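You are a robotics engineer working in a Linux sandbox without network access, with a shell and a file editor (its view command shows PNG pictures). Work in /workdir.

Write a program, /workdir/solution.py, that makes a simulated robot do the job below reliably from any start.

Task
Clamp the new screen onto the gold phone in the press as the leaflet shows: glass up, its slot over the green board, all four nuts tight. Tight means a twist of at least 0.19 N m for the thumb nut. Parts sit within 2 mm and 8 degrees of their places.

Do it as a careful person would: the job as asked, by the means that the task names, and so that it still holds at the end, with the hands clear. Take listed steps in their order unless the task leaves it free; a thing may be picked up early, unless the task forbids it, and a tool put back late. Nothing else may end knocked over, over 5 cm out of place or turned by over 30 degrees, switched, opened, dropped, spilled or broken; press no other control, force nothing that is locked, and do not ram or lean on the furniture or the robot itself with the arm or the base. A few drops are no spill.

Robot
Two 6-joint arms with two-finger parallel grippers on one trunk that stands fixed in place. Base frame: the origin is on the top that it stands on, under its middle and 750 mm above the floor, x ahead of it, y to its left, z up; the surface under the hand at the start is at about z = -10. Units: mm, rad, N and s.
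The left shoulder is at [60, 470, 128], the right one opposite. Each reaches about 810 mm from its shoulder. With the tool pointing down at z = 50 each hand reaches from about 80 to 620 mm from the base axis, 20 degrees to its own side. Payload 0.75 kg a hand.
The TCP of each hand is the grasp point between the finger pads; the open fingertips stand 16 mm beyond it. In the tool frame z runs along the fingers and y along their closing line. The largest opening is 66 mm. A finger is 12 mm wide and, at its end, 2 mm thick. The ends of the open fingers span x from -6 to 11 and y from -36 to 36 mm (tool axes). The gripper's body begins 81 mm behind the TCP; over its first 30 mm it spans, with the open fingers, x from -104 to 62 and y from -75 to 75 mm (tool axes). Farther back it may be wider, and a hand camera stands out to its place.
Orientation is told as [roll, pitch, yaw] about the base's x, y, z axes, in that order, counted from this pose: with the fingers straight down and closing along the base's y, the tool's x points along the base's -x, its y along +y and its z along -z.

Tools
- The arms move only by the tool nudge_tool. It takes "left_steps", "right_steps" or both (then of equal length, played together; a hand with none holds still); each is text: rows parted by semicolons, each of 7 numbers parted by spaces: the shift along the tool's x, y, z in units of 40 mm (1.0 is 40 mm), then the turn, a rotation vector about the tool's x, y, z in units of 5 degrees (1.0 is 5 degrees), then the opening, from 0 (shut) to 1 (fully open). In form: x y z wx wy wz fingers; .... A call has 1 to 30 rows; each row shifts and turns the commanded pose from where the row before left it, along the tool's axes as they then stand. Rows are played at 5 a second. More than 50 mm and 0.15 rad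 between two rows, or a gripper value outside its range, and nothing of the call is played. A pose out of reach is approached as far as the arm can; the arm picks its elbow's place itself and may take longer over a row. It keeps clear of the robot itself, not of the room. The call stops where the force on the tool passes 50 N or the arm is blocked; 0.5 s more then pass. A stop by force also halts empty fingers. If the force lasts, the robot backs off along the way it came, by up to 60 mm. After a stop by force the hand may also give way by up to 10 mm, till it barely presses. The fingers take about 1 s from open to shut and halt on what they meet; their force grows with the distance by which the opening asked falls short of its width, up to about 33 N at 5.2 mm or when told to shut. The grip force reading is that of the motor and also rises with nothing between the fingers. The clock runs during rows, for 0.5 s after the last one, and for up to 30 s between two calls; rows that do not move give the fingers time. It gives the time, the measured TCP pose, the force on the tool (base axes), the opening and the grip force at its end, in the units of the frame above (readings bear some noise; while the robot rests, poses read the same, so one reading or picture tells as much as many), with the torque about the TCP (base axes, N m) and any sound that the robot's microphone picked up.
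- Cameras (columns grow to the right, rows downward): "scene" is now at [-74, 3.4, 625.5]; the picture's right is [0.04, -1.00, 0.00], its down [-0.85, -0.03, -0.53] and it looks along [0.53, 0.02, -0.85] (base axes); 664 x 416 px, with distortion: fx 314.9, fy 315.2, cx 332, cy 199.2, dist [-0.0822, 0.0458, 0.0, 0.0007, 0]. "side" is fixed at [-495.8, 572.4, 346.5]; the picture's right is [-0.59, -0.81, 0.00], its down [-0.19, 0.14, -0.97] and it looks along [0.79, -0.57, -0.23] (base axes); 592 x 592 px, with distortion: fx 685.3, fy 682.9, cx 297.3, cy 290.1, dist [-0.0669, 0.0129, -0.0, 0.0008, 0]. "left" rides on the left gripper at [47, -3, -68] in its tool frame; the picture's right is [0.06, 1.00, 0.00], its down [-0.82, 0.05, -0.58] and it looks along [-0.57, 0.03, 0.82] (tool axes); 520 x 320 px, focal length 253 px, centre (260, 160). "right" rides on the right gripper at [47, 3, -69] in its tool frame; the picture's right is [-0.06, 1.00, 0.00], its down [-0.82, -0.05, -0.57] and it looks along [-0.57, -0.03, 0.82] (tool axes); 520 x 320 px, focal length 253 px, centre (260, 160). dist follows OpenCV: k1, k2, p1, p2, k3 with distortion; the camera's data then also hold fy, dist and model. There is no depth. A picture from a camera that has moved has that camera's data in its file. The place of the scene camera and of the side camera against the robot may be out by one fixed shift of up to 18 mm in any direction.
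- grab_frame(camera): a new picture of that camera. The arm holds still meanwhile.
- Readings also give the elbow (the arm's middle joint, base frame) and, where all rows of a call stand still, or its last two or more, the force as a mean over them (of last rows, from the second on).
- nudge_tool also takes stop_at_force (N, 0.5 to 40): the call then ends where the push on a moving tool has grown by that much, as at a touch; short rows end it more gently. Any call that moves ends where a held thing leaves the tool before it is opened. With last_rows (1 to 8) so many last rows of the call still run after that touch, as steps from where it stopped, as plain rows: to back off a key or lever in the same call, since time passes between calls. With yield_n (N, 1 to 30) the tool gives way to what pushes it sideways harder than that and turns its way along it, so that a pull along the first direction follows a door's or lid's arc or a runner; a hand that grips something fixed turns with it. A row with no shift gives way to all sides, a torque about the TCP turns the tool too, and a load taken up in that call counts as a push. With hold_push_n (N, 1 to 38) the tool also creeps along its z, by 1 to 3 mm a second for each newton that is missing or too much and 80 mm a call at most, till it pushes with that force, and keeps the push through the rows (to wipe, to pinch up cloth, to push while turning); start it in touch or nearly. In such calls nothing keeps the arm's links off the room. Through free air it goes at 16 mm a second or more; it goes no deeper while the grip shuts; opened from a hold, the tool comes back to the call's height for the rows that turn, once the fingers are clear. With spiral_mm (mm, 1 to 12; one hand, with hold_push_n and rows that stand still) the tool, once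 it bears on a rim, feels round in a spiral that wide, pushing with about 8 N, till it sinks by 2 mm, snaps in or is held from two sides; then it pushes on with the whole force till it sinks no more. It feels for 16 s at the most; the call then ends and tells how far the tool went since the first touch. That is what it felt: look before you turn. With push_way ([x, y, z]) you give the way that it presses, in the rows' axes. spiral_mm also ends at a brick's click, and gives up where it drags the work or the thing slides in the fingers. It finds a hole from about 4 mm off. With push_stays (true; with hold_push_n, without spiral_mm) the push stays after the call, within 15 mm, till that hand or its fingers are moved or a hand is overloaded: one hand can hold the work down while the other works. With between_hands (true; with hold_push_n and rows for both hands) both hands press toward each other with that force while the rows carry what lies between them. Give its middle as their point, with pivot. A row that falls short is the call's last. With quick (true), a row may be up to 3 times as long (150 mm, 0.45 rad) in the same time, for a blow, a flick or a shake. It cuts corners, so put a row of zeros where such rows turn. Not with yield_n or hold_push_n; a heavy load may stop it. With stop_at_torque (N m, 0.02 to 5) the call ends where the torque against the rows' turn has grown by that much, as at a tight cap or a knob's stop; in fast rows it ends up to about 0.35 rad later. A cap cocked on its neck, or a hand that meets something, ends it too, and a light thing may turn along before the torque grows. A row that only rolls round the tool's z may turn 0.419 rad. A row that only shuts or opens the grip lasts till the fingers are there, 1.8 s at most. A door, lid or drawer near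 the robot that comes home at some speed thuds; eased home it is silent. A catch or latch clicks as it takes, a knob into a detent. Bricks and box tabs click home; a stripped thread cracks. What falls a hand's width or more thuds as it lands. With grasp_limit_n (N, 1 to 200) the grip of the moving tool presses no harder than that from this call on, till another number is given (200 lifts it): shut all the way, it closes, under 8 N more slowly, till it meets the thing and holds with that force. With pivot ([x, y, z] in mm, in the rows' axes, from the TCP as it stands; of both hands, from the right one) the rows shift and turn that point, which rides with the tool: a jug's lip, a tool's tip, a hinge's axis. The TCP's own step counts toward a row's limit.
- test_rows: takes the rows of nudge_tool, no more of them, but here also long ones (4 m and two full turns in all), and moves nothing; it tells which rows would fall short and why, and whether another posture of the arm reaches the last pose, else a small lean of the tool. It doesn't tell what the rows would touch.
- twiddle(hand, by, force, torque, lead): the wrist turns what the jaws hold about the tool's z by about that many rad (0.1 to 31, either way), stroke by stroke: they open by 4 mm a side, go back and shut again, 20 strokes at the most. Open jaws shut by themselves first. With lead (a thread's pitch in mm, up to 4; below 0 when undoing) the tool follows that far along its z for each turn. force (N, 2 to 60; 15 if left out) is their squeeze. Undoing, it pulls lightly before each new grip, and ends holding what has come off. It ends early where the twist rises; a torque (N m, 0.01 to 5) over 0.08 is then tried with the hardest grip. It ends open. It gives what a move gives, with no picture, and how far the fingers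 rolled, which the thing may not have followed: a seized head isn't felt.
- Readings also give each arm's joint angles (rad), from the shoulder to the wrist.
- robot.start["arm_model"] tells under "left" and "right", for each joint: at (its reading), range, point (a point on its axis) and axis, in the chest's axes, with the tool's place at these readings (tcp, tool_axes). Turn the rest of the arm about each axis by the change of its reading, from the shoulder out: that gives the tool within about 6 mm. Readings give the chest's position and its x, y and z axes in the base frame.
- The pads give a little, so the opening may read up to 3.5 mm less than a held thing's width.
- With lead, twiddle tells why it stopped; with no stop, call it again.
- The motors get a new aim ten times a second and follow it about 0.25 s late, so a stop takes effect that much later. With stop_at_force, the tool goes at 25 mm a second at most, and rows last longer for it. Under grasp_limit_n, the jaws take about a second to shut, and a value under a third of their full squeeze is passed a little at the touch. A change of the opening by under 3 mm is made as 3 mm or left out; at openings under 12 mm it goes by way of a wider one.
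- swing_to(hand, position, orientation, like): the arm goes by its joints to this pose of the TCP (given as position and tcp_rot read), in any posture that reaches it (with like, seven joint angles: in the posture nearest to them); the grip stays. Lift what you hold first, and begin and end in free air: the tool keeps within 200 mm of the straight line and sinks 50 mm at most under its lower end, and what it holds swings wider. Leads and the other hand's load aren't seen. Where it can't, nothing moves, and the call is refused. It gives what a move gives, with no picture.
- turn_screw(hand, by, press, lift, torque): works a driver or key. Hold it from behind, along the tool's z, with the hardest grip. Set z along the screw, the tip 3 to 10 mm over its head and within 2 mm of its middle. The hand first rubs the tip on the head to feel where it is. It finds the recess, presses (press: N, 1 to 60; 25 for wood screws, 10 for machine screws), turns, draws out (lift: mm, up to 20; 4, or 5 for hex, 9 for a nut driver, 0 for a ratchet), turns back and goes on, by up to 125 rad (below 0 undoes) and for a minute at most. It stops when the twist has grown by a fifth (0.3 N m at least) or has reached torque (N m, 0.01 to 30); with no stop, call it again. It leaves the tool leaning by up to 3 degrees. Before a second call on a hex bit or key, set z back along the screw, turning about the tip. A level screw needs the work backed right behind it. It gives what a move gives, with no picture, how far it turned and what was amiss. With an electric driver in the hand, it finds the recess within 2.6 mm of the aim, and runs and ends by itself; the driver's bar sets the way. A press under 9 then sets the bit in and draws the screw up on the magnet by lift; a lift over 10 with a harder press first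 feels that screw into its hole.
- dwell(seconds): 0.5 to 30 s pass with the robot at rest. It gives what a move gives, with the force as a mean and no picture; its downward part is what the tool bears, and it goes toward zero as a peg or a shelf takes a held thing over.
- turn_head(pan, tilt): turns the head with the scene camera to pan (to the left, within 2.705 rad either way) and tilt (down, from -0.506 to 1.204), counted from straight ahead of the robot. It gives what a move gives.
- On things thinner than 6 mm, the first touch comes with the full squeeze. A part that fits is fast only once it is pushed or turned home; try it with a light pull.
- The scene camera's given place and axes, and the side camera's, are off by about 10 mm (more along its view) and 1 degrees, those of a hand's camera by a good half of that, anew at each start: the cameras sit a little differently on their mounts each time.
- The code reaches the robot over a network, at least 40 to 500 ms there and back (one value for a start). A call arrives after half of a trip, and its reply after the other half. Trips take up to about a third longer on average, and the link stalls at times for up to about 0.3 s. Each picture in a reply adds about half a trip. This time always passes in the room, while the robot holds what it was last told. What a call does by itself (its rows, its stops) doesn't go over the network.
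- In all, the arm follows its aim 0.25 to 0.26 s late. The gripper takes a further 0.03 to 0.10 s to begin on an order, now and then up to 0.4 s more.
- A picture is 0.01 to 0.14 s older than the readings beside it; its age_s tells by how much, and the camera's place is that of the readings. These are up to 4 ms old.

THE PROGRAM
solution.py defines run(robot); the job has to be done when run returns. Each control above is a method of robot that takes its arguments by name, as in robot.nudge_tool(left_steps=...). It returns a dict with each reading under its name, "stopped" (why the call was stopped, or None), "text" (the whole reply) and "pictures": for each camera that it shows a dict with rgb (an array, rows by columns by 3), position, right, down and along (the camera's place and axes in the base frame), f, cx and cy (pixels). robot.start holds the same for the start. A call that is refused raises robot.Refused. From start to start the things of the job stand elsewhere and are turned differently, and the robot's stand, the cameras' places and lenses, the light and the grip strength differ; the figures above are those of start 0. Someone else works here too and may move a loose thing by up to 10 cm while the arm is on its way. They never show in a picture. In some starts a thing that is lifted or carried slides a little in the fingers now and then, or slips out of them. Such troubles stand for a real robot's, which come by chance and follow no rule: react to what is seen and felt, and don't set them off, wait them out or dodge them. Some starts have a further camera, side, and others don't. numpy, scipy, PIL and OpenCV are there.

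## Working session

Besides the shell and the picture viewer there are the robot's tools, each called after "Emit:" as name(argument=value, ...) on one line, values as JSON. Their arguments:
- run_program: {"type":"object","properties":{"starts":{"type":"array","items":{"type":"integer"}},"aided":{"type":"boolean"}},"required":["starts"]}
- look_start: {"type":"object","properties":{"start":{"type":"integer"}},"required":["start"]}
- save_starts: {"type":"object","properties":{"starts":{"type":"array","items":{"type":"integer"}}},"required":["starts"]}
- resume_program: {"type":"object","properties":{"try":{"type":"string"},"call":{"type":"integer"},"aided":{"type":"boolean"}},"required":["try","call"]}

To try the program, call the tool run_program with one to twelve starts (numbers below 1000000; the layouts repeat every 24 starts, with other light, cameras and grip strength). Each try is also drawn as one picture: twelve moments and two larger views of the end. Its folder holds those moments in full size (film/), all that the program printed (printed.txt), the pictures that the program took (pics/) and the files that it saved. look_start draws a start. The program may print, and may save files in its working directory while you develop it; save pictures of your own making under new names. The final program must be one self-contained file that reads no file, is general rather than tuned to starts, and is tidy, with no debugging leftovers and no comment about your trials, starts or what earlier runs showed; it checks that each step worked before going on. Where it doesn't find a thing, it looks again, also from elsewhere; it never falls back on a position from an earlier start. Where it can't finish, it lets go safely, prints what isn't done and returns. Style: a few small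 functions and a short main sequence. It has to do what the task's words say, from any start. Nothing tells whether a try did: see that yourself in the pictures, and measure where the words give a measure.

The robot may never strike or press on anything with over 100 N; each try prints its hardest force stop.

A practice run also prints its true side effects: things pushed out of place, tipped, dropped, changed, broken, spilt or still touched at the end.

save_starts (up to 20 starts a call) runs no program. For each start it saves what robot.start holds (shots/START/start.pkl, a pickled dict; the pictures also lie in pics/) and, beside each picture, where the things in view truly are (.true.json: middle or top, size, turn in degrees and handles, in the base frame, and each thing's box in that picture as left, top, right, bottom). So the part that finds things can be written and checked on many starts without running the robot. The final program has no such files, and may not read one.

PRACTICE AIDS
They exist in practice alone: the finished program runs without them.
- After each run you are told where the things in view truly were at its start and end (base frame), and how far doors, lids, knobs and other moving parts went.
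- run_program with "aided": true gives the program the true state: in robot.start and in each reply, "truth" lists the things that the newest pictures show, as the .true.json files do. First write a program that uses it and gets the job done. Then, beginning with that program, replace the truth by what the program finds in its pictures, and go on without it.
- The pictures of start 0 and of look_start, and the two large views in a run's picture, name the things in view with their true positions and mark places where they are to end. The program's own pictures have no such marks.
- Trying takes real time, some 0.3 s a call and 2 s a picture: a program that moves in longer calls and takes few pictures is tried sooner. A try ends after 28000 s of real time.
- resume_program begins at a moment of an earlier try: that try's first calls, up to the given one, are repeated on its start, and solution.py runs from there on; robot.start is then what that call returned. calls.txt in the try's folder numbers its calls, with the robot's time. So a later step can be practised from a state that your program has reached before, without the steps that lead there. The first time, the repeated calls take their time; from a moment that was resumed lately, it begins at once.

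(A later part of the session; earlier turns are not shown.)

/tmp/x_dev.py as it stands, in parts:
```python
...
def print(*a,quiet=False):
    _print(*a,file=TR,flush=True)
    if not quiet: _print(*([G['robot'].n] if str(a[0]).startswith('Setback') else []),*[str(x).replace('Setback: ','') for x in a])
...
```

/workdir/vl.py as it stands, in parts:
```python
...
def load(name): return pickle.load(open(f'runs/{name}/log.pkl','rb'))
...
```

```bash
cd /workdir && cat src/b_find.py src/d_world.py
```

```text
# ---------------------------------------------------------------- finding things

def scaled(kind, scale):
    return lambda eye: outline(kind, eye / scale) * np.r_[np.ones(3) * scale, np.ones(7)]


def seeds(view, kind, floor, step):
    """Places whose colour in the view suits this kind of thing; floor gives their heights."""
    x, y = np.mgrid[-60:660:step, -680:480:step]
    places = np.stack(np.broadcast_arrays(x, y, floor(x, y)), -1)
    spots = view.pixels(places + (0, 0, 20 if kind == "peg" else 8))
    seen = (view.read(view.free, spots) > 0.99) & (norm(places - view.eye, axis=-1) < 1.6 * view.eye[2])
    if not seen.any():
        return places[seen]
    red, green, blue, shine = np.moveaxis(view.read(view.log, spots), -1, 0)
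    warmth, wood = red - blue, np.median((red - blue)[seen])
    suits = {"peg": warmth > wood + 0.35, "washer": warmth > wood + 0.1, "pad": warmth < -0.35,
             "toppled peg": (warmth > wood - 0.1) & (shine > 4.95), "bar": red - green > 0.55, "leaflet": x > 350,
             "tray": (warmth > 0.2) & (red > np.median(red[seen]))}.get(kind, abs(warmth) < 0.3)
    size = {"press": 80, "bar": 10, "peg": 6, "toppled peg": 8, "washer": 18, "nut": 20}.get(kind, 40)
    share = cv2.blur(np.float32(suits & seen), (size // step, size // step))
    return places[share > (0.35 if size < 30 else 0.6)]


def likely_poses(view, kind, scale, floor, step, count):
    """Level poses at which the view may show a kind of thing, best first."""
    places = seeds(view, kind, floor, step)
    if kind in ROUNDS:
        eye, yaws = np.array([200, 0, 330]), bearing((view.eye - places).T)
    else:
        turns = {"leaflet": np.arange(-0.6, 0.6, 0.04), "toppled peg": np.arange(0, 2 * pi, 0.2)}.get(
            kind, np.arange(0, 2 * pi if kind in ("phone", "screen") else pi, step / 60))
        eye, yaws = np.array([0, 0, 2000]), np.tile(turns, len(places))
        places = np.repeat(places, len(turns), axis=0)
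    return distinct(view.match(scaled(kind, scale), eye, places, yaws, 0.8 * step), count)


def distinct(matches, count):
    """The poses of the best matches that lie apart from each other."""
    found = []
    for frame, score in matches:
        if score > 0.25 and len(found) < count and all(apart(frame, other) > 12 for other in found):
            found.append(frame)
    return found


def contrast(view, shape, frame):
    view = copy(view)
    view.camera = inv(frame) @ view.camera
    return view.match(shape, view.eye, np.zeros((1, 3)), np.zeros(1), 2)[0][1]


def sight_press(view, table):
    """The press in a view whose camera's pose and the kit's scale are only roughly known."""
    fits = []
    for scale in (0.8, 0.88, 0.96, 1.05, 1.15):
        shape = scaled("press", scale)
        for guess in likely_poses(view, "press", scale, lambda x, y: table, 10, 2):
            frame, share, _ = view.fit(shape, guess, spread(15, 15, 20, 0.06, 0.06, 0.1), 12)
            if share > 0.6 and contrast(view, shape, frame) > 0.25:
                fits.append((share, frame, scale))
    if not fits:
        raise Trouble("the press is not in view")
    return max(fits, key=lambda fit: fit[0])[1:]


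# ---------------------------------------------------------------- the bench

SEATS = {"peg": [level((x, y, DECK - 9)) for x, y in HOLES],
         **{part: [level((0, 0, DECK + height))] for part, height in STACK.items()},
         "bar": [level((x, 0, DECK + 28.6), pi / 2) for x in (31, -31)],
         "washer": [level((x, y, DECK + 38.8)) for x, y in STUDS],
         "nut": [level((x, y, DECK + 53)) for x, y in STUDS]}
COUNTS = {"phone": 1, "screen": 1, "pad": 1, "bar": 2, "tray": 1, "plate": 1, "nut": 4, "peg": 6, "washer": 4}
LEANS = [pose((0, 0, 7 * steep), np.multiply(turn, steep))
         for steep in (1, 2) for turn in ((0.2, 0, 0), (-0.2, 0, 0), (0, 0.12, 0), (0, -0.12, 0))]
LEAST = {"peg": 0.7, "toppled peg": 0.25}
SWEEP = {"right": [(390, -430, 0), (190, -570, -0.6), (230, -450, 0), (390, -250, 0), (230, -250, 0),
                   (30, -200, -0.4), (60, -200, 1.5), (110, -50, 0), (250, -50, 0), (390, -50, 0)],
         "left": [(390, 310, 0), (230, 310, 0), (70, 300, -0.3), (60, 250, -1.5), (110, 130, 0),
                  (250, 130, 0), (390, 130, 0)]}


def aslant(frame):
    return norm(frame[:2, 2]) > 0.05


class Thing:
    """A thing's pose, and the doubt about it."""

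    def __init__(self, kind, scale, frame):
        self.kind, self.scale, self.frame, self.quality, self.surveyed = kind, scale, frame, 1, False
        self.part, self.shape, self.body = kind.split()[-1], scaled(kind, scale), body(kind) * scale
        self.forget()

    def forget(self):
        if self.kind in SLABS and aslant(self.frame):
            self.doubt = spread(5, 5, 6, 0.1, 0.07, 0.06)
        else:
            self.frame = level(self.frame[:3, 3], 0 if self.kind in ROUNDS else bearing(self.frame[:, 0]))
            height, slant = {"peg": (4, 0.003), "toppled peg": (2.5, 0.08)}.get(self.kind, (1.5, 0.003))
            self.doubt = spread(4, 4, height, 0.003, slant, 0.06)

    def refit(self, view, slop):
        """Moves the pose to where a view shows the thing, if it does; gives the share of edges met."""
        doubt = self.doubt + spread(0.3, 0.3, 0.3, 0.002, 0.002, 0.003)
        frame, share, doubt = view.fit(self.shape, self.frame, doubt, slop)
        if share < 0.55:
            return 0
        self.frame, self.doubt = frame, doubt
        return share

    def rate(self, view, slop):
        """Refits the thing, and tells how well the view bears it out."""
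        return self.refit(view, slop) * contrast(view, self.shape, self.frame)

    def refind(self, view):
        """Looks for the thing at its place, and then around it; tells whether it is there."""
        for slop in (4, 10):
            if self.rate(view, slop) > 0.3:
                return True
            self.forget()
        return False

    def shown(self, view):
        return (view.read(view.free, view.pixels(self.points())) > 0.99).mean()

    def points(self):
        return apply(self.frame, self.body)

    def upright(self):
        """The pose of the part itself, which is the thing's own unless it has toppled."""
        return self.frame if self.kind == self.part else self.frame @ sized(TOPPLED, self.scale)

    def solid(self, margin=0):
        low, high = (self.body.min(0) - margin) * (1, 1, 0), self.body.max(0) + margin
        return solid(self.frame, low, high, high[0] if self.kind in ROUNDS else 0)

    def overlaps(self, other):
        """Whether two sightings claim the same place; a peg may well be on top of a washer."""
        if {self.part, other.part} == {"peg", "washer"}:
            return False
        middle = np.array([(*self.frame[:2, 3], other.frame[2, 3])])
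        return gaps(middle, [other.solid()])[0] < (10 if self.part == other.part == "peg" else 4)


def solid(frame, low, high, rounding=0.0):
    """An obstacle: a box between two corners in a frame, its upright edges rounded."""
    half = np.subtract(high, low) / 2 - (rounding, rounding, 0)
    return inv(frame @ pose(np.add(low, high) / 2)), half, rounding


def post(frame, x, y, radius, height):
    return solid(frame, (x - radius, y - radius, 0), (x + radius, y + radius, height), radius)


def gaps(points, solids):
    """How near a cloud of points comes to each of these obstacles."""
    frames, halves, roundings = (np.array(column) for column in zip(*solids))
    x, y, z = np.moveaxis(abs(frames[:, :3, :3] @ points.T + frames[:, :3, 3:]) - halves[..., None], 1, 0)
    return np.maximum(np.hypot(np.maximum(x, 0), np.maximum(y, 0)) - roundings[:, None], z).min(1)


class Bench:
    """The robot, and what it knows of the press and of the loose things around it."""

    def __init__(self, robot):
        self.robot, self.arms = robot, [Arm(robot, "right"), Arm(robot, "left")]
        for arm in self.arms:
            park(arm, -5)
            measure_mount(arm)
        fit = calibrate(robot, self.arms)
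        self.scale, self.table, self.press = fit.scale, fit.press[2, 3], Thing("press", fit.scale, fit.press)
        self.active = self.holder = self.load = None
        self.seen, self.fitted, self.cradle, self.doubted, self.tight = [], [], [], [], []
        self.setbacks = self.play = 0
        self.press.shape = self.assembly
        self.leaflet, self.corner = self.find_leaflet(), self.find_corner(self.arms[0])

    def find_leaflet(self):
        view = scene_view(self.robot)
        frame = view.fit(self.press.shape, self.press.frame,
                         spread(10, 10, 14, 0.015, 0.015, 0.015), 25, view.camera)[0]
        view.camera = self.press.frame @ inv(frame) @ view.camera
        for guess in likely_poses(view, "leaflet", self.scale, self.floor, 12, 3):
            leaflet = Thing("leaflet", self.scale, guess)
            if leaflet.refit(view, 12):
                return leaflet
        raise Trouble("the leaflet is not in view")

    def find_corner(self, arm):
        """The table's far right corner, where two walls meet."""
        arm.move(level((300, -380, self.table + 230), -0.5))
        view, shape = arm.look(), scaled("corner", 1)
        x, y, yaws = block(range(560, 900, 12), range(-950, -450, 12), np.linspace(-0.3, 0.3, 25)).T
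        guess = view.match(shape, np.array([0, 0, 2000]), np.c_[x, y, self.floor(x, y)], yaws, 12)[0][0]
        return view.fit(shape, guess, spread(10, 10, 0.1, 0.001, 0.001, 0.05), 15)[0]

    def assembly(self, eye):
        """The edges that an eye in the press's frame sees of it, and of the bars and washers on it."""
        rows = scaled("press", self.scale)(eye)
        for thing in (Thing(kind, self.scale, seat) for kind, seat in self.fitted):
            rows = rows[~hidden(rows[:, :3], thing.points(), eye)]
            if thing.kind in ("bar", "washer"):
                colour, count = (RED, 50) if thing.kind == "bar" else (YELLOW, 14)
                rows = np.vstack([rows, edges(silhouette(thing.points(), eye), colour, count)])
        return rows

    def see_press(self, view):
        """Takes the press's pose from a view, if it shows it near where it was."""
        return self.press.refit(view, 5)

    def follow_press(self, view):
        """Takes the press's pose from a view after a hand has worked on it."""
        self.press.forget()
        self.press.refit(view, 12)

    def find_press(self):
        """Looks for the press from above, in case it has been moved; gives the view that shows it."""
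        old = self.press.frame
        arm = min((arm for arm in self.arms if not (self.load and self.load.arm is arm)),
                  key=lambda arm: norm(arm.outward(old)))
        shifts = block(range(-130, 131, 5), range(-130, 131, 5), np.linspace(-0.8, 0.8, 27))
        places, yaws = old[:3, 3] + shifts * (1, 1, 0), bearing(old[:, 0]) + shifts[:, 2]
        self.use(arm)
        arm.opening = FULL_OPENING
        for swing in (0, 0.8, -0.8):
            arm.travel(arm.viewpoint(old[:3, 3], 200, 50, swing), self.table + CLEAR)
            view = arm.look()
            guesses = [old, *distinct(view.match(self.assembly, apply(inv(old), view.eye), places, yaws, 4), 4)]
            self.press.forget()
            frames = [view.fit(self.assembly, guess, self.press.doubt, 5)[0] for guess in guesses]
            self.press.frame = max(frames, key=lambda frame: contrast(view, self.assembly, frame))
            if self.see_press(view) > 0.6:
                return view
        self.press.frame = old
        raise Trouble("the press was not found again")

    def miss(self, view, part, seat, play=0.3):
        """The way to a seat from the part that a view shows on it, about this much higher or lower."""
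        thing = Thing(part, self.scale, self.press.frame @ seat)
        thing.doubt[2, 2] = play ** 2
        if not thing.refit(view, 5):
            return np.full(3, np.inf)
        return (self.press.frame @ seat - thing.frame)[:3, 3]

    def seated(self, view, part, seat):
        return norm(self.miss(view, part, seat, 0.3 if part == "peg" else 1.4)) < 4

    def present(self, view, part, seat):
        """Whether a seat has its peg or nut. Of one that was put there, the colour of its top is proof enough."""
        top = ring(0, 0, 34, 3.5) if part == "peg" else ring(0, 0, 13, 9)
        top = apply(self.press.frame @ seat, self.scale * top)
        taller = self.studs() + [thing.points() for thing in self.placed() if thing.kind in ("bar", "washer", "nut")]
        shown = view.read(view.without(taller * (part == "peg")).free, view.pixels(top)) > 0.99
        gold = view.read(view.log, view.pixels(top)) @ GOLD
        likely = shown.sum() < 8 or (np.median(gold[shown]) > 0.25) == (part == "peg")
        return self.seated(view, part, seat) or self.taken(part, seat) and likely and not self.missing("phone")

    def take_stock(self, part):
        """Looks at the press anew, and counts its pegs or nuts unless a stray slab covers them."""
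        view = self.find_press()
        slabs = (thing for kind in filter(self.missing, STACK) for thing in self.sightings(view, kind))
        if not any(thing.quality > 0.6 and thing.overlaps(self.press) for thing in slabs):
            seats = [seat for kind, seat in self.fitted if kind == part] + self.vacant(part)
            found = [(part, seat) for seat in seats if self.present(view, part, seat)]
            self.fitted = sorted(found + [entry for entry in self.fitted if entry[0] != part],
                                 key=lambda entry: entry[1][2, 3])
        self.update(view)

    def use(self, arm):
        """Clears the table's middle of the other arm."""
        if self.active not in (None, arm):
            park(self.active, self.table)
        self.active = arm

    def placed(self):
        return [Thing(kind, self.scale, self.press.frame @ seat) for kind, seat in self.fitted]

    def taken(self, part, seat):
        return any(kind == part and apart(seat, other) < 1 for kind, other in self.fitted)

    def vacant(self, part):
        seats = (sized(seat, self.scale) for seat in SEATS[part])
        return [seat for seat in seats if not self.taken(part, seat)]

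    def missing(self, part):
        return COUNTS[part] - sum(kind == part for kind, _ in self.fitted)

    def loose(self, wanted=None):
        """The best sightings that agree with each other and with the number of parts in the kit."""
        chosen = []
        for part in COUNTS:
            rivals = [thing for thing in self.seen if thing.part == part]
            room = len(chosen) + self.missing(part)
            for thing in sorted(rivals, key=lambda rival: -rival.quality):
                if len(chosen) < room and not any(map(thing.overlaps, chosen)):
                    chosen.append(thing)
        return [thing for thing in chosen if wanted in (None, thing.part)]

    def studs(self):
        """The studs' upper ends, which stand taller than the pegs."""
        return [apply(self.press.frame, self.scale * np.vstack([ring(x, y, z, 4) for z in (DECK + 27, STUD_TOP)]))
                for x, y in STUDS]

    def own_body(self):
        """The robot's mast and the feet of its arms."""
        table = level((0, 0, self.table))
        found = [post(table, 0, 0, 64, 15), post(table, 0, 0, 50, 105), post(table, 0, 0, 32, 600)]
        for y in (-470, 470):
            found += [solid(np.eye(4), (-167, y - 110, -30), (167, y + 110, 0)),
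                      post(np.eye(4), 60, y, 100, 18), post(np.eye(4), 60, y, 70, 160)]
        return found

    def fixtures(self):
        size = self.scale
        walls = [solid(self.corner, (-900, -300, 0), (0, 20, 700)), solid(self.corner, (-15, 0, 0), (300, 1500, 700))]
        leaflet = solid(self.leaflet.frame @ SLOPE, (0, -222 * size, -150), (330, 222 * size, 3))
        studs = [post(self.press.frame, x * size, y * size, 4.3, STUD_TOP * size) for x, y in STUDS]
        ribs = [solid(cradle.frame, size * np.array([x - 3, -20, 0]), size * np.array([x + 3, 20, 11]))
                for cradle in self.cradle for x in (-37, 37)]
        return [leaflet, self.press.solid(), *studs, *walls, *ribs, *self.own_body()]

    def room(self, points):
        return gaps(points, self.fixtures()).min()

    def solids(self, without=None):
        """All obstacles. A nut that only rests on its stud gets a wide berth."""
        placed = [thing.solid(6 * (thing.kind == "nut")) for thing in self.placed()
                  if thing.kind not in STACK or self.missing("peg")]
        return self.fixtures() + placed + [thing.solid() for thing in self.loose() if thing is not without]

    def floor(self, x, y):
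        """The height of the table, the screen's cradle, the press or its stack at these places."""
        heights = np.full(x.shape, self.table)
        for thing in [*self.cradle, self.press] + [thing for thing in self.placed() if thing.kind in STACK]:
            local = apply(inv(thing.frame), np.stack([x, y, heights], -1))
            heights[(abs(local) < thing.body.max(0))[..., :2].all(-1)] = thing.points()[:, 2].max()
        return heights

    def merit(self, view, thing):
        """How far to trust a sighting.

        The other slabs have the plate's outline, but less red in their faces. Much looks like a
        toppled peg from aside, or on other ground than wood.
        """
        quality = thing.rate(view, 5 if thing.kind in SLABS else 2)
        if thing.kind == "plate":
            face = view.read(view.log, view.pixels(apply(thing.frame, oblong(70, 25, 10))))
            quality *= np.percentile(face[:, 0], 70) > np.median(view.log[view.free > 0, 0]) - 0.3
        if thing.kind == "toppled peg":
            warmth = view.log @ (1, 0, -1, 0)
            around = view.read(warmth, view.pixels(apply(thing.frame, oblong(50, 28, 0, 14))))
            on_wood = np.mean(around > np.percentile(warmth[view.free > 0], 75) - 0.3)
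            quality -= 0.25 * (1 - on_wood) * (not thing.overlaps(self.press))
            quality -= 0.25 * apart(thing.frame, view.camera) / view.eye[2]
        return quality * (self.room(thing.points().mean(0)[None]) > 0)

    def sightings(self, view, kind):
        lift = SLABS["cradle"][2] * (kind == "screen" and not self.cradle)
        taken = [thing for thing in self.placed() if thing.kind in kind]
        guesses = likely_poses(view, kind, self.scale, lambda x, y: self.floor(x, y) + lift,
                               *((5, 3) if kind in SLABS else (2, 8)))
        if kind == "toppled peg":
            guesses += [guess @ level((1, 0, 0), pi) for guess in guesses]
        if kind in STACK and guesses and self.merit(view, Thing(kind, self.scale, guesses[0])) < 0.8:
            guesses += [guesses[0] @ lean for lean in LEANS]
        for guess in guesses:
            thing = Thing(kind, self.scale, guess)
            quality = self.merit(view, thing) - 0.1 * aslant(guess)
            if quality > (0.6 if aslant(guess) else LEAST.get(kind, 0.35)) and not any(map(thing.overlaps, taken)):
                thing.quality = quality - 0.1 * sum(old.kind == kind and thing.overlaps(old) for old in self.doubted)
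                yield thing

    def update(self, view):
        """Takes in what a view shows of the loose things, and drops those that are gone."""
        self.leaflet.forget()
        self.leaflet.refit(view, 15)
        view = view.without([self.leaflet.points(), *self.studs()])
        for kind in [part for part in COUNTS if self.missing(part)] + ["toppled peg"] * bool(self.missing("peg")):
            fresh = list(self.sightings(view, kind))
            for thing in [thing for thing in self.seen if thing.kind == kind]:
                again = max((new for new in fresh if apart(thing.frame, new.frame) < 12),
                            key=lambda new: new.quality, default=None)
                fresh = [new for new in fresh if apart(thing.frame, new.frame) >= 12]
                plain = thing.shown(view) > 0.9 and apart(thing.frame, view.camera) < 0.7 * view.eye[2]
                if again and again.quality > thing.quality - 0.1:
                    thing.frame, thing.doubt, thing.quality = again.frame, again.doubt, again.quality
                elif plain and not again and Thing(kind, self.scale, thing.frame).rate(view, 4) < 0.3:
                    self.seen.remove(thing)
            self.seen += fresh

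    def doubt(self, thing):
        """Drops a sighting that led nowhere; others at its place count for less from now on."""
        self.seen = [other for other in self.seen if other is not thing]
        self.doubted.append(thing)

    def take(self, thing):
        self.seen = [other for other in self.seen if not other.overlaps(thing)]

    def survey(self):
        """Looks over the whole table, from those stations that are clear of the walls."""
        self.seen = []
        for arm in self.arms:
            self.use(arm)
            arm.grip(FULL_OPENING)
            for x, y, yaw in SWEEP[arm.name]:
                station = arm.within_reach(level((x, y, self.table + 210), yaw) @ pose(turn=(0, 0.15, 0)))
                if self.room(apply(station, GRIPPER)) > 5:
                    arm.travel(station, self.table + CLEAR)
                    self.update(arm.look())
        for thing in self.loose():
            thing.surveyed = True
            if thing.kind == "screen" and not self.cradle:
                self.cradle = [Thing("cradle", self.scale, at_height(thing.frame, self.table))]

    def find(self, part):
        """The loose parts of a kind. A poor sighting counts only if the whole table offers no better one."""
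        if not self.loose(part) or any(thing.quality < 0.7 and not thing.surveyed for thing in self.loose(part)):
            self.survey()
        if not self.loose(part):
            raise Trouble("no loose %s is in view" % part)
        return self.loose(part)
```

```bash
cd /workdir && cat src/e_plan.py src/g_nuts.py
```

```text
# ---------------------------------------------------------------- choosing how to move a part

WIDTHS = {"peg": 11.6, "washer": 20, "nut": 26, **{kind: size[1] for kind, size in SLABS.items()}}
PITCHES = [0, -0.15, -0.3, 0.3, -0.45, 0.45, -0.6, 0.6, -0.72, 0.72]
OVER_PEGS, OVER_STUDS = 45, 82
MARGIN = 9
Move = namedtuple("Move", "cost arm thing style pick goals")


def hand_cloud(opening):
    fingers = [finger_corners(opening, side, up) for side in (1, -1) for up in range(0, 66, 8)]
    middles = [(corners[:2] + corners[:1:-1]) / 2 for corners in fingers]
    return np.vstack([GRIPPER, *fingers, *middles])


def opening_for(thing):
    return min(WIDTHS[thing.part] * thing.scale + 12, FULL_OPENING)


def variants(part, frame):
    """The poses in which a part looks as it does in this one."""
    count = 24 if part in ROUNDS else 1 if part == "screen" else 2
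    return [frame @ level((0, 0, 0), 2 * pi * index / count) for index in range(count)]


def grasps(bench, thing, pitch, shift):
    """The hand's poses at which it takes a thing with its fingers so pitched, and so far off the middle."""
    heights = {"peg": 17 * thing.scale, "toppled peg": 3 - 4 * abs(pitch), "screen": -1.5, "pad": 1,
               "plate": 2, "bar": 3.5, "washer": -1}
    middle = thing.frame @ pose((4 if thing.kind == "toppled peg" else shift, 0, 0))
    lowest = middle[2, 3] - abs(middle[2, 1]) * WIDTHS[thing.part] / 2
    height = max(heights.get(thing.kind, 0), bench.table - lowest - 0.5) + 6 * abs(np.sin(pitch))
    tilt = pose((0, 0, height), (0, pitch, 0)) @ pose((2.5 + 3 * np.tan(pitch) * (thing.kind != "peg"), 0, 0))
    return [frame @ tilt for frame in variants("peg" if thing.kind in ROUNDS else "slab", middle)]


def ranked(bench, arm, hands, opening, solids, height):
    """Yields the cost and pose of those hand poses that are clear and in reach, the easiest first."""
    cloud, costed = hand_cloud(opening), []
    for hand in hands:
        over = raised(hand, max(bench.table + height - hand[2, 3], 10))
        span = max(norm(arm.outward(hand)), norm(arm.outward(over)))
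        if span < SPAN:
            points = apply(hand, cloud)
            room = np.r_[gaps(points, solids), points[:len(GRIPPER), 2].min() - bench.table]
            roll = wrapped(bearing(np.cross(hand[:3, 1], (0, 0, 1))) - bearing(arm.outward(hand)))
            cost = 8 * np.exp(-room / 3).sum() + 0.25 * abs(roll) + max(0, span - 555) / 20
            cost += 3 * np.arccos(np.clip(hand[2, 2], -1, 1)) + 1.5 * (gaps(arm.sight_line(hand), solids).min() < 5)
            cost += 2 * np.random.random() * (bench.setbacks > 1)  # what keeps failing is tried another way
            costed += [(cost, hand, over)] * int(room.min() > 0.5)
    for margin, (cost, hand, over) in product((MARGIN, 0), sorted(costed, key=lambda entry: entry[0])):
        near = gaps(apply(hand, cloud), bench.own_body()).min() < 50
        if (margin or near) and arm.reaches(hand) and arm.reaches(over):
            if not near or arm.allowed(over, hand, margin):
                yield cost + 4 * (not margin), hand


def ways_to_put(bench, arm, thing, grip, goals):
    solids = bench.solids(without=thing)
    return ranked(bench, arm, [goal @ inv(grip) for goal in goals], opening_for(thing), solids, OVER_STUDS)


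def best_move(bench, things, goals):
    """The easiest way to take one of these things to one of these poses with a single grasp."""
    best = Move(np.inf, *[None] * 5)
    for shift, pitch, arm, thing in product((0, 18, -18, 35, -35), PITCHES, bench.arms, things):
        if 3 * abs(pitch) + abs(shift) / 5 < best.cost and (thing.kind in SLABS or not shift):
            hands, solids = grasps(bench, thing, pitch, shift), bench.solids(without=thing)
            picks = ranked(bench, arm, hands, opening_for(thing), solids, OVER_PEGS)
            for cost, pick in islice(picks, 1 if thing.kind in ROUNDS else 2):
                cost += abs(shift) / 5 + 0.3 * (arm is not bench.active) + 4 * (1 - thing.quality)
                grip = inv(pick) @ thing.upright()
                cost += 4 * max(0, -grip[0, 2]) * (thing.part == "peg")  # leaning to the camera, it hides its pin
                if cost < best.cost:
                    cost += next(ways_to_put(bench, arm, thing, grip, goals), [np.inf])[0]
                if cost < best.cost:
                    best = Move(cost, arm, thing, (pitch, shift), pick, goals)
    return best


def free_spots(bench, kind):
    """Yields a part at empty places of the table, those nearest to the press first."""
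    solids = bench.solids() + [cradle.solid() for cradle in bench.cradle]
    places = sorted(block(range(130, 480, 35), range(-350, 280, 35), bench.table),
                    key=lambda place: norm(place - bench.press.frame[:3, 3]))
    for place, yaw in product(places, [0] if kind in ROUNDS else np.arange(8) * pi / 4):
        spot = Thing(kind, bench.scale, level(place, yaw))
        if gaps(np.vstack([spot.points(), (spot.points() + place) / 2]), solids).min() > 28:
            yield spot


def next_move(bench, things, goals):
    """A move to the goal, or else to a place on the table from which the goal is easier to reach."""
    upright = [thing for thing in things if thing.kind == thing.part]
    if not upright:  # a toppled peg is first stood up
        goals = [goal for spot in islice(free_spots(bench, "peg"), 0, 24, 3) for goal in variants("peg", spot.frame)]
    things = upright or things
    best = best_move(bench, things, goals)
    for spot in islice(free_spots(bench, things[0].kind), 40 if best.cost > 12 else 0):
        onward = best_move(bench, [spot], goals).cost
        if onward < 12:
            move = best_move(bench, things, variants(spot.part, spot.upright()))
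            if move.cost + onward + 2 < best.cost:
                return move
    if best.arm is None:
        bench.doubt(things[-1])
        raise Trouble("no grasp takes a %s to its place" % things[0].part)
    return best


# ---------------------------------------------------------------- turning the nuts

ROLL = 2.69
AXIS = np.array([-0.7, 0, 0])
THREAD = 0.2  # a nut's way down for each rad
SNUG_HEIGHT, TIGHT_HEIGHT = DECK + 47, DECK + 44.5
TIGHT = {1: 0.5, 2: 0.44, 4: 0.37, 14: 0.26}  # the mean of so many rough readings, in N m, that shows a nut to be tight
HOLDS = np.vstack([block((-78, 78), (-46, -24, 24, 46), DECK + 10), block(0, (-50, 50), DECK + 10)])


def sweep(frame):
    """The space that a hand needs to turn a nut with this pose."""
    tiers = [(50, 0, 50), (88, 50, 85), (128, 85, 165), (80, 165, 300)]
    return [solid(frame, (-reach, -reach, low), (reach, reach, high), reach) for reach, low, high in tiers]


def hold_down(bench, arm, seats):
    """Keeps the light press from turning, by a push on its deck well away from the next nuts, if there is room."""
    nuts, lever = bench.press.frame @ seats, 90 * bench.scale
    if (bench.holder is arm and apart(arm.hand, nuts[0]) > lever
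            and gaps(apply(arm.hand, hand_cloud(0)), sweep(nuts[0])).min() > -8):
        return True
    let_up(bench)
    choices = product(apply(bench.press.frame, HOLDS * bench.scale), (0.4, 0.65, 0.85, 1),
                      ring(0, 0, 0, 1, 12), np.arange(8) * pi / 4)
    hands = [pose(place, tilt * axis) @ level((0, 0, 0), yaw) for place, tilt, axis, yaw in choices]
    hands = [hand for hand in hands if apply(hand, GRIPPER)[:, 2].min() > bench.table + 20]
    far = [hand for hand in hands if apart(hand, nuts[0]) > lever]
    solids = bench.solids() + [thing.solid() for thing in bench.placed() if thing.kind in STACK]
    hand = next((hand for group, count, worst in ((far, 2, 7), (far, 1, 10), (hands, 1, np.inf))
                 for cost, hand in ranked(bench, arm, group, 0, sum(map(sweep, nuts[:count]), solids), CARRY)
                 if cost < worst and arm.allowed(above(bench, arm, hand), raised(hand, -10), MARGIN)), None)
    if hand is None:
        return False
    arm.opening = 0
    carry(bench, arm, hand)
    arm.move(raised(hand, 25))
    bench.holder, bench.active = arm, None
    arm.push(raised(hand, -10))
    arm.bear(20, push_stays=True)
    if arm.support < 7 or norm(arm.tipping) > 0.7 or abs(arm.hand[2, 3] - bench.table - DECK) > 7:
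        raise Trouble("the hand does not bear on the press")
    return True


def let_up(bench):
    arm, bench.holder = bench.holder, None
    if arm:
        bench.use(arm)
        arm.bear(2)
        arm.move(raised(arm.hand, 70))


class Spanner:
    """An open hand that is lowered round the nut on a seat, with the wrist's axis along its stud."""

    def __init__(self, bench, arm, seat):
        self.arm, self.seat, self.play, self.height = arm, seat, 0, bench.table + TIGHT_HEIGHT * bench.scale
        self.nut = nut = Thing("nut", bench.scale, bench.press.frame @ seat)
        target = level(nut.frame[:3, 3], bearing(arm.outward(nut.frame)))
        blocked = [roll for roll in np.linspace(-ROLL, ROLL, 55)
                   if gaps(apply(target @ level((0, 0, 0), roll), GRIPPER), bench.own_body()).min() < 18]
        self.first = min([ROLL] + [roll for roll in blocked if roll > 0.5])
        self.last = max([-ROLL] + [roll for roll in blocked if roll < -0.5])
        arm.opening = opening_for(nut)
        carry(bench, arm, target)
        arm.move(raised(target, 22))
        view = arm.look()
        bench.follow_press(view)
        nut.frame = bench.press.frame @ seat
        self.see_nut(view)
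        aim(arm, AXIS, nut.frame[:3, 3], 1.5)
        self.settle(AXIS)

    def see_nut(self, view):
        self.nut.forget()
        if not self.nut.refit(view, 6):
            raise Trouble("a nut is not where it was")

    def settle(self, point):
        """Brings this point of the hand's frame back to the nut, if the hand has sunk, strayed or tilted."""
        arm = self.arm
        target = level((*self.nut.frame[:2, 3], self.height), bearing(arm.hand[:, 0])) @ pose(-point)
        if apart(arm.hand, target) > 3.5 or abs(arm.hand[2, 3] - self.height) > 2.5 or norm(arm.hand[:2, 2]) > 0.03:
            arm.move(target)
            arm.ease()

    def regrip(self, point, force):
        """Takes the nut at this point of the hand's frame, the wrist wound back; gives the wrist's friction."""
        arm = self.arm
        arm.grip(opening_for(self.nut) + 2)
        arm.turn(arm.roll - self.first)
        backward = arm.torque
        arm.turn(0.1)
        friction = (arm.torque - backward) / 2
        self.see_nut(arm.look())
        self.settle(point)
        aim(arm, point, self.nut.frame[:3, 3], 0.8)
        arm.grip(0, grasp_limit_n=force)
        return friction

    def angle_to(self, height):
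        return (self.seat[2, 3] / self.nut.scale - height) / THREAD

    def follow(self, angle):
        """Lowers the seat along with a nut that has been turned by this angle."""
        if self.arm.stopped or not holds(self.arm, self.nut):
            raise Trouble("the fingers lost a nut")
        self.seat[2, 3] -= angle * THREAD * self.nut.scale

    def run_down(self):
        """Spins the nut down to its washer with a light grip."""
        while self.angle_to(SNUG_HEIGHT) > 0.1:
            friction, left = self.regrip(AXIS, 8), self.angle_to(SNUG_HEIGHT)
            angle = min(self.first - self.last - 0.1, left)
            self.arm.turn(angle)
            self.follow(angle if self.arm.torque - friction < 0.15 else left)

    def stroke(self, angle):
        """Turns the nut by this angle with one hard grip, in short steps; yields the twist after each."""
        arm, friction, step = self.arm, self.regrip(PADS, 200), 0.2
        held, start = apply(arm.hand, PADS), arm.roll
        while arm.roll > max(start - angle, self.last + 0.3) and norm(apply(arm.hand, PADS) - held) < 3:
            arm.swivel(PADS, step)
            self.follow(step)
            torque = arm.torque - friction
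            self.play += step * (torque < 0.2 and start - arm.roll > 0.3)
            step = np.clip(0.5 - 1.5 * torque, 0.14, 0.43)
            yield torque

    def tighten(self, height):
        """Turns the nut till it is tight or down at this height; tells whether it is tight.

        Pads that grip poorly roll off a tight nut early in each stroke, before the twist gets high.
        """
        twists, peaks = [0] * max(TIGHT), []
        if self.angle_to(TIGHT_HEIGHT) < -25:
            raise Trouble("a nut does not get tight")
        while self.angle_to(height) > 0.5 or peaks:
            count = len(twists)
            for torque in self.stroke(max(self.angle_to(height), 1.5)):
                twists.append(torque)
                if any(np.mean(twists[-number:]) > enough for number, enough in TIGHT.items()):
                    return True
            rolled_off = self.arm.roll > max(self.first - 1.25, self.last + 0.3)
            peaks = peaks + [max(twists[count:])] if rolled_off and len(peaks) < 6 else []
            if len(peaks) > 2 and np.mean(peaks[-3:]) > 0.29:
                return True
        return False


def turn_next_nut(bench):
    """Turns one of the highest nuts with one hand while the other holds the press.

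    The nuts go down in turn, each a little ahead of the rest, since a slanting plate squeezes the
    screen out. One nut's pull can slacken another, so all are tried again till none has any play.
    """
    def arms(seat):
        return sorted(bench.arms, key=lambda arm: norm(arm.outward(bench.press.frame @ seat)))

    seats = [seat for part, seat in bench.fitted if part == "nut" and all(seat is not done for done in bench.tight)]
    *_, second, top = sorted([seat[2, 3] / bench.scale for seat in seats] * (1 + (len(seats) == 1)))
    seat, *later = sorted(seats, key=lambda seat: (seat[2, 3] / bench.scale < top - 0.25,
                                                   arms(seat)[0] is not bench.active,
                                                   apart(bench.press.frame @ seat, bench.active.hand)))
    for arm, other in (arms(seat), arms(seat)[::-1]):
        if hold_down(bench, other, [seat] + [each for each in later if arms(each)[0] is arm]):
            break
    else:
        raise Trouble("there is no room to hold the press")
    spanner = Spanner(bench, arm, seat)
    if top > SNUG_HEIGHT + 0.3:
        spanner.run_down()
    elif spanner.tighten(second - 0.5):
        bench.tight.append(seat)
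    bench.play += spanner.play
    if len(bench.tight) == COUNTS["nut"] and bench.play > 0.5:
        bench.tight, bench.play = [seat], 0
    arm.grip(opening_for(spanner.nut))
    arm.move(above(bench, arm, level(arm.hand[:3, 3], bearing((bench.press.frame - arm.hand)[:, 3]))))
    bench.follow_press(arm.look())
```

```bash
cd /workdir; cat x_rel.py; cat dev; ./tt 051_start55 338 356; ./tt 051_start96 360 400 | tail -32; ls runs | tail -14
```

```text
def pegs_true(robot,b):
    robot.grab_frame(camera='scene'); T=G['truth']; P=[t for t in T if 'press base' in t['name']][0]
    F=level(P['centre'],np.radians(P['yaw'])); n=0
    for t in T:
        if 'peg' in t['name'] and t['tilt']<15:
            p=apply(inv(F),t['centre'])[:2]; n+=min(norm(p-np.array(h)*b.scale) for h in HOLES)<4
    return n,sum('peg' in t['name'] for t in T)
def run(robot):
    G['robot']=robot=Proxy(robot); G['bench']=b=Bench(robot); rng=np.random.default_rng(int(abs(robot.start['right_position'][0])*10)); R=[]
    SWEEP['left']=SWEEP['left'][4:]; SWEEP['right']=[SWEEP['right'][i] for i in (0,3,4,7,8,9)]
    b.survey(); t0=time.time()
    try:
      while time.time()-t0<1200:
        b.seen=[t for t in b.seen if t.kind!='toppled peg' and t.quality>.8]
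        if not b.loose('peg'): break
        try: install(b)
        except Trouble as e: print('inst',e); let_go(b); continue
        arm=b.active; seat=b.fitted[-1][1]; rel=inv(b.press.frame)@G['relhand']@G['relgrip']; grip=G['relgrip']
        n0=pegs_true(robot,b); thing=Thing('peg',b.scale,b.press.frame@seat)
        target=lambda:b.press.frame@seat@inv(grip)
        arm.opening=opening_for(thing); arm.move(raised(target(),25)); aim(arm,target(),(0,0,0),1.5)
        while time.time()-t0<1200:
            tr=int(rng.integers(5))
            arm.push(raised(target(),-1)); aim(arm,target(),(0,0,0),1.2)
            arm.grip(0,grasp_limit_n=6 if tr==2 else 200); g=inv(arm.hand)@b.press.frame@seat; g[1,3]=0; g[:3,:3]=grip[:3,:3]
            T=lambda:b.press.frame@seat@inv(g)
            arm.move(raised(arm.hand,14)); v=arm.look(); b.see_press(v.without([apply(arm.hand@g,thing.body)]))
            off=np.r_[rng.normal(0,.5,2),0]; aim(arm,pose(off)@T(),g[:3,3],1.)
            depth=9*b.scale; ok=lower(arm,T()[2,3]+depth-1.2)
            if ok: ok=lower(arm,T()[2,3]+(5 if tr==3 else 2))
            if ok and tr==4: lower(arm,T()[2,3]-1.5)
            e=(inv(b.press.frame@level(seat[:3,3]))@arm.hand@g)[:3,3]; F=arm.support
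            k=0
            while not ok and k<5:
                k+=1; arm.move(raised(T(),14)); aim(arm,T(),g[:3,3],.7); ok=lower(arm,T()[2,3]+depth-1.2) and lower(arm,T()[2,3]+(5 if tr==3 else 2))
                e=(inv(b.press.frame@level(seat[:3,3]))@arm.hand@g)[:3,3]
            arm.ease()
            if tr==1: arm.grip(0,grasp_limit_n=3)
            arm.grip(opening_for(thing)); n1=pegs_true(robot,b)
            R.append((tr,k,*e,F,n0[0]-n1[0],n0[1]-n1[1],robot.n)); print(R[-1],quiet=True)
            if n1[0]<n0[0] and n1[1]==n0[1] or not b.seated(arm.look(),'peg',seat): 
                if not b.seated(arm.look(),'peg',seat): R[-1]=R[-1][:6]+(9,)+R[-1][7:]; break
            n0=n1
        arm.move(raised(arm.hand,70))
    except Exception: print(traceback.format_exc()[-500:])
    R=np.array(R); np.save('R.npy',R)
    print([(tr,int((R[:,0]==tr).sum()),int(((R[:,0]==tr)&(R[:,6]>0)).sum())) for tr in range(5)])
    pickle.dump(dict(log=LOG,calls=CALLS,scale=b.scale),open('log.pkl','wb'))
wrap(globals(),'release',None,lambda b:G.update(relhand=b.load.arm.hand,relgrip=b.load.grip))
#!/bin/bash
# ./dev "stop=3,verbose=2" [extra.py]: solution.py with the development harness
cd /workdir; sed "s|^#CFG|CFG.update($1)|" x_dev.py > /tmp/x_dev.py; ./mk /tmp/x_dev.py $2
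 338 load 0.76 0.76 0.73 [-2.4 -0.3 -2.6] pitch 8.3
 339 move z113.0 [-2.3 -2. -1.6 0.2 0.6 -0.2] F [-5.3 -7.1 -2.2]
 340 load 0.78 0.76 0.76 [-2.4 -0.3 -2.6] pitch 8.2
 340 refit press 0.00 [ 0. 0. 0. 0. 0. -0.] z0.2
 341 move z77.0 [ 1.3 1.3 -0.5 -0. 0.2 -0.2] F [0.1 0.3 3. ]
 342 move z49.5 [ 0.5 -1. -0.4 -0.2 0. -0. ] F [1.9 1.9 1.8]
 343 load 0.76 0.75 0.76 [-2.4 -0.3 -2.6] pitch 8.2
 343 refit press 0.87 [ 0.4 -0.4 -0.4 -0.1 -0.1 0. ] z-0.2
 345 trim [-0.5 0.2] moved [-0.4 0.3]
 346 lower z41.5 [-0.1 1. 1.9 0.3 -0.1 -0. ] F [0.2 0.1 2.4]
 347 lower z30.1 [-0.4 0.8 1.9 0.4 0.2 -0.2] F [-0.2 0.1 1.4]
 !! note 348 heard: thud
 348 lower z18.8 [ 0.6 2.7 4. 0.6 -0.1 -0.3] F [ 0.4 -0.2 5.6]
 349 lower z16.8 [ 0.1 2.5 3.5 0.6 -0.2 -0. ] F [-2.4 -3.9 3. ]
 350 grip 61.2 4.9
 351 grip 65.9 0.0
 352 move z86.0 [-0.7 0.8 1.4 0.3 -0.1 0.1] F [ 1. -0.1 -5.3]
 353 grip 65.9 0.0
 354 refit press 0.88 [-0.1 0.2 0.1 -0. -0. 0.1] z-0.1
 354 refit phone 0.96 [-0.9 0.1 0.9 -0. 0. -1.2] z17.3
 354 CONFIRM phone [-0.1 0.9 0.9]
step 7 screen call 354 t 481
 355 move z199.9 [ 0.8 0.2 0.2 -0.1 -0.1 -0.1] F [-2.9 -6.8 -2.3]
 356 refit press 0.96 [ 0. -0. 0. -0. -0.1 -0. ] z0.5
 356 refit peg 0.00 [0. 0. 0. 0. 0. 0.] z5.7
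 356 refit peg 0.85 [-0.1 -0.2 -0. 0. -0. 0.1] z5.6
 STOCK 356 7 -> 3
 371 refit press 0.93 [-0. -0. 0. -0. 0.1 -0. ] z0.1
 371 refit peg 0.98 [ 0.1 0.7 -0.1 -0. 0. -1.1] z4.7
 371 refit peg 0.78 [ 0.1 0.7 -0. -0. -0. 0.5] z4.9
 371 screen [ 291. -236.] q0.99 right (0, 0) cost 4.3 
 372 move z190.0 [-1.4 -1.5 -1.6 -1.3 -0. -0. ] F [ 6.4 -3. 3.2]
 373 move z110.0 [ 0.8 -2.9 -3.9 -0.9 0.4 -0.2] F [-4. -7. -0.6]
 375 grip 66.1 0.0
 376 move z45.0 [ 1. 2.7 1.4 0.5 -0.5 0.3] F [1.4 1.6 3.2]
 377 move z19.3 [-0.3 0.8 0.7 0. 0. 0. ] F [-0.2 1.9 3.7]
 378 refit screen 1.00 [ 0.1 1.4 1.4 0.1 -0.2 -0.1] z12.3
 380 trim [0.6 0.4] moved [-0.1 -0.4]
 381 lower z9.8 [ 0.9 0.7 0.7 0.1 -0.1 -0.1] F [0.4 1. 3.8]
 382 refit screen 1.00 [ 0.2 -0.2 0.3 -0. 0. -0. ] z12.6
 383 grip 55.5 10.9
 384 move z34.7 [-0.4 -1.2 -1.2 -0.4 0.2 0. ] F [-0.2 -0.7 -6.1]
 385 load 1.00 [-1.8 -0.1 2.7] pitch -0.2
 386 move z110.0 [ 3.2 -0.1 -1.5 -0.6 -0.2 -0.3] F [ -7.8 -17.9 -5.3]
 387 load 0.98 [-1.9 -0.1 2.7] pitch -0.3
 387 refit press 0.95 [-0.3 0.1 -0.2 0. -0. -0.1] z-0.2
 388 move z77.0 [-0.3 -0.6 -2.7 -0.3 0.2 0.1] F [ 9.1 19.2 -0.2]
 389 move z40.6 [ 0.8 0.8 0.8 0.2 -0.1 -0. ] F [1.5 1.9 3. ]
 390 load 0.96 [-2.1 -0.1 2.8] pitch -0.4
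 390 refit press 0.84 [ 0.6 -0.3 0.1 -0.2 0.2 0.1] z-0.1
 392 trim [-0.5 -1.6] moved [-1.1 -2.3]
 393 lower z32.9 [-0.2 -0.4 2. 0.1 0.1 -0. ] F [2.6 4.2 2.9]
 394 lower z27.7 [-0.1 1. 3.5 0.2 -0.1 -0. ] F [1.6 2. 3. ]
 395 lower z25.7 [ 0.5 0.2 3.1 0.1 -0.2 -0.1] F [0.6 1.1 3.8]
 396 lower z22.5 [-0.8 -0.2 2.3 -0.1 0.1 0.4] F [-2.3 -3.6 1.7]
 397 grip 55.9 4.4
 398 grip 65.7 0.0
 399 move z86.0 [-0.4 0.8 4.3 0.1 -0.2 0.5] F [-1.8 -1.4 -4.7]
 400 grip 65.7 0.0
049_start72
049_start86
050_start26
050_start72
051_start110
051_start49
051_start50
051_start51
051_start55
051_start63
051_start67
051_start69
051_start71
051_start96
```

```bash
cd /workdir && for s in 49 96 63 50; do echo == $s; grep -n "STOCK\|thud\|^step [67] " runs/051_start$s/trace.txt | head -6; done; python3 - <<'E'
import pickle
L=pickle.load(open('runs/051_start55/log.pkl','rb'))
for c in L['calls'][345:350]: print(c[0],c[1],c[2],c[3]['clock'])
print(L['calls'][347][3]['text'])
E
sed -n 346,350p runs/051_start55/calls.txt | cut -c1-150; cat shots/0/pics/*scene*.true.json | head -c 1200
```

```text
== 49
237:step 6 phone call 264 t 447
278:step 7 screen call 303 t 500
326:  STOCK 335 8 -> 7
340:step 7 peg call 589 t 715
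352:step 7 peg call 860 t 840
364:step 7 peg call 1086 t 940
== 96
286:step 6 phone call 337 t 697
326:step 7 screen call 368 t 766
378:  STOCK 404 8 -> 7
412:step 7 peg call 720 t 1112
446:step 7 peg call 1036 t 1396
480:step 7 peg call 1355 t 1584
== 63
254:step 6 phone call 324 t 462
308:step 6 phone call 374 t 534
343:step 7 screen call 435 t 591
352:  STOCK 437 7 -> 4
== 50
230:  STOCK 305 4 -> 0
346 nudge_tool {'right_steps': '-0.00458 0.00734 -0.00064 -0.01682 -0.01054 0.01268 0.00000; 0.02176 0.00157 0.18466 -0.00153 -0.00070 -0.00197 0.00000; 0.00000 0.00000 0.00000 0.00000 0.00000 -0.00000 0.00000; 0.00000 0.00000 0.00000 0.00000 0.00000 -0.00000 0.00000; 0.00000 0.00000 0.00000 0.00000 0.00000 -0.00000 0.00000'} 529.8
347 nudge_tool {'right_steps': '0.00551 -0.06346 -0.04634 0.02809 -0.05289 0.07887 0.00000; 0.06323 -0.00159 0.32328 -0.02223 0.05136 -0.00204 0.00000; -0.00000 -0.00000 0.00000 -0.00000 -0.00000 0.00000 0.00000; -0.00000 -0.00000 0.00000 -0.00000 -0.00000 0.00000 0.00000; -0.00000 -0.00000 0.00000 -0.00000 -0.00000 0.00000 0.00000'} 531.5
348 nudge_tool {'right_steps': '-0.04932 0.06753 -0.04097 -0.01493 -0.07162 -0.06312 0.00000; 0.05662 -0.00763 0.32531 0.02768 0.08447 -0.04053 0.00000; 0.00000 0.00000 0.00000 0.00000 -0.00000 -0.00000 0.00000; 0.00000 0.00000 0.00000 0.00000 -0.00000 -0.00000 0.00000; 0.00000 0.00000 0.00000 0.00000 -0.00000 -0.00000 0.00000'} 533.3
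349 nudge_tool {'right_steps': '-0.07266 -0.01449 -0.09002 0.01986 -0.12969 0.05419 0.00000; 0.08122 0.01299 0.13887 -0.02034 0.12975 -0.05246 0.00000; -0.00000 -0.00000 0.00000 0.00000 0.00000 0.00000 0.00000; -0.00000 -0.00000 0.00000 0.00000 0.00000 0.00000 0.00000; -0.00000 -0.00000 0.00000 0.00000 0.00000 0.00000 0.00000'} 535.0
350 nudge_tool {'right_steps': '-0.00000 -0.00000 0.00000 0.00000 0.00000 0.00000 0.00000; -0.00000 -0.00000 0.00000 0.00000 0.00000 0.00000 0.00000', 'grasp_limit_n': 3} 536.1
clock: 533.3
left_position: [301.8, 402.1, 203.1]
left_tcp_rot: [-0.016, -0.015, 0.016]
left_wrist_force: [5.7, -2.1, 1.8]
left_mean force: [5.82, -2.95, 2.33]
left_wrist_torque: [-0.06, -0.07, 0.09]
left_width: 65.5
left_grasp_force: 0.0
left_joint angles: [0.265, -0.365, 0.0, 2.025, 0.01, 1.463, 0.278]
left_elbow: [9.9, 483.1, 430.0]
right_position: [277.8, -87.7, 35.8]
right_tcp_rot: [-0.004, -0.126, 1.511]
right_wrist_force: [0.4, -0.2, 5.6]
right_mean force: [0.68, 0.41, 4.66]
right_wrist_torque: [0.05, -0.01, -0.08]
right_width: 60.8
right_grasp_force: 20.7
right_joint angles: [1.028, 0.356, 0.0, 1.758, 0.07, 0.918, -0.524]
right_elbow: [142.8, -333.0, 388.9]
right joints allow a turn about the tool's z of: [3.491, -2.443]
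chest position: [-0.1, 0.0, 128.3]
chest axes: [[1.0, 0.0, 0.0], [0.0, 1.0, 0.0], [0.0, 0.0, 1.0]]
head pan, tilt: [-0.002, 1.0]
heard: thud
346 529.8 s nudge_tool
347 531.5 s nudge_tool
348 533.3 s nudge_tool
349 535.0 s nudge_tool
350 536.1 s nudge_tool
{"time_s": 0.0, "things": [{"name": "press base", "centre": [305.0, 21.0, 25.0], "size": [173.0, 119.0, 69.0], "yaw": -90.0, "tilt": 0, "foot_top_z": [-10.0, 59.0], "box": [288, 169, 366, 228]}, {"name": "brass peg", "centre": [257.0, 131.0, 8.0], "size": [12.0, 12.0, 35.0], "yaw": 27.0, "tilt": 0, "foot_top_z": [-10.0, 25.0], "box": [274, 212, 280, 222]}, {"name": "brass peg", "centre": [331.0, 270.0, -4.0], "size": [12.0, 12.0, 35.0], "yaw": -50.0, "tilt": 90, "foot_top_z": [-12.0, 4.0], "box": [220, 184, 228, 196]}, {"name": "brass peg", "centre": [314.0, 326.0, 8.0], "size": [12.0, 12.0, 35.0], "yaw": 31.0, "tilt": 0, "foot_top_z": [-10.0, 25.0], "box": [193, 188, 202, 198]}, {"name": "brass peg", "centre": [50.0, 199.0, 8.0], "size": [12.0, 12.0, 35.0], "yaw": -168.0, "tilt": 0, "foot_top_z": [-10.0, 25.0], "box": [223, 308, 232, 317]}, {"name": "brass peg", "centre": [516.0, 330.0, 8.0], "size": [12.0, 12.0, 35.0], "yaw": -102.0, "tilt": 0, "foot_top_z": [-10.0, 25.0], "box": [212, 124, 219, 135]}, {"name": "brass peg", "centre": [292.0, -109.0, 8.0], "size": [12.0, 12.0, 35.0], "yaw": 102.0, "tilt": 0, "foot_top_z": [-10.0, 25.0], "box": [383, 202, 389, 212]}, {"name": "gold
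```

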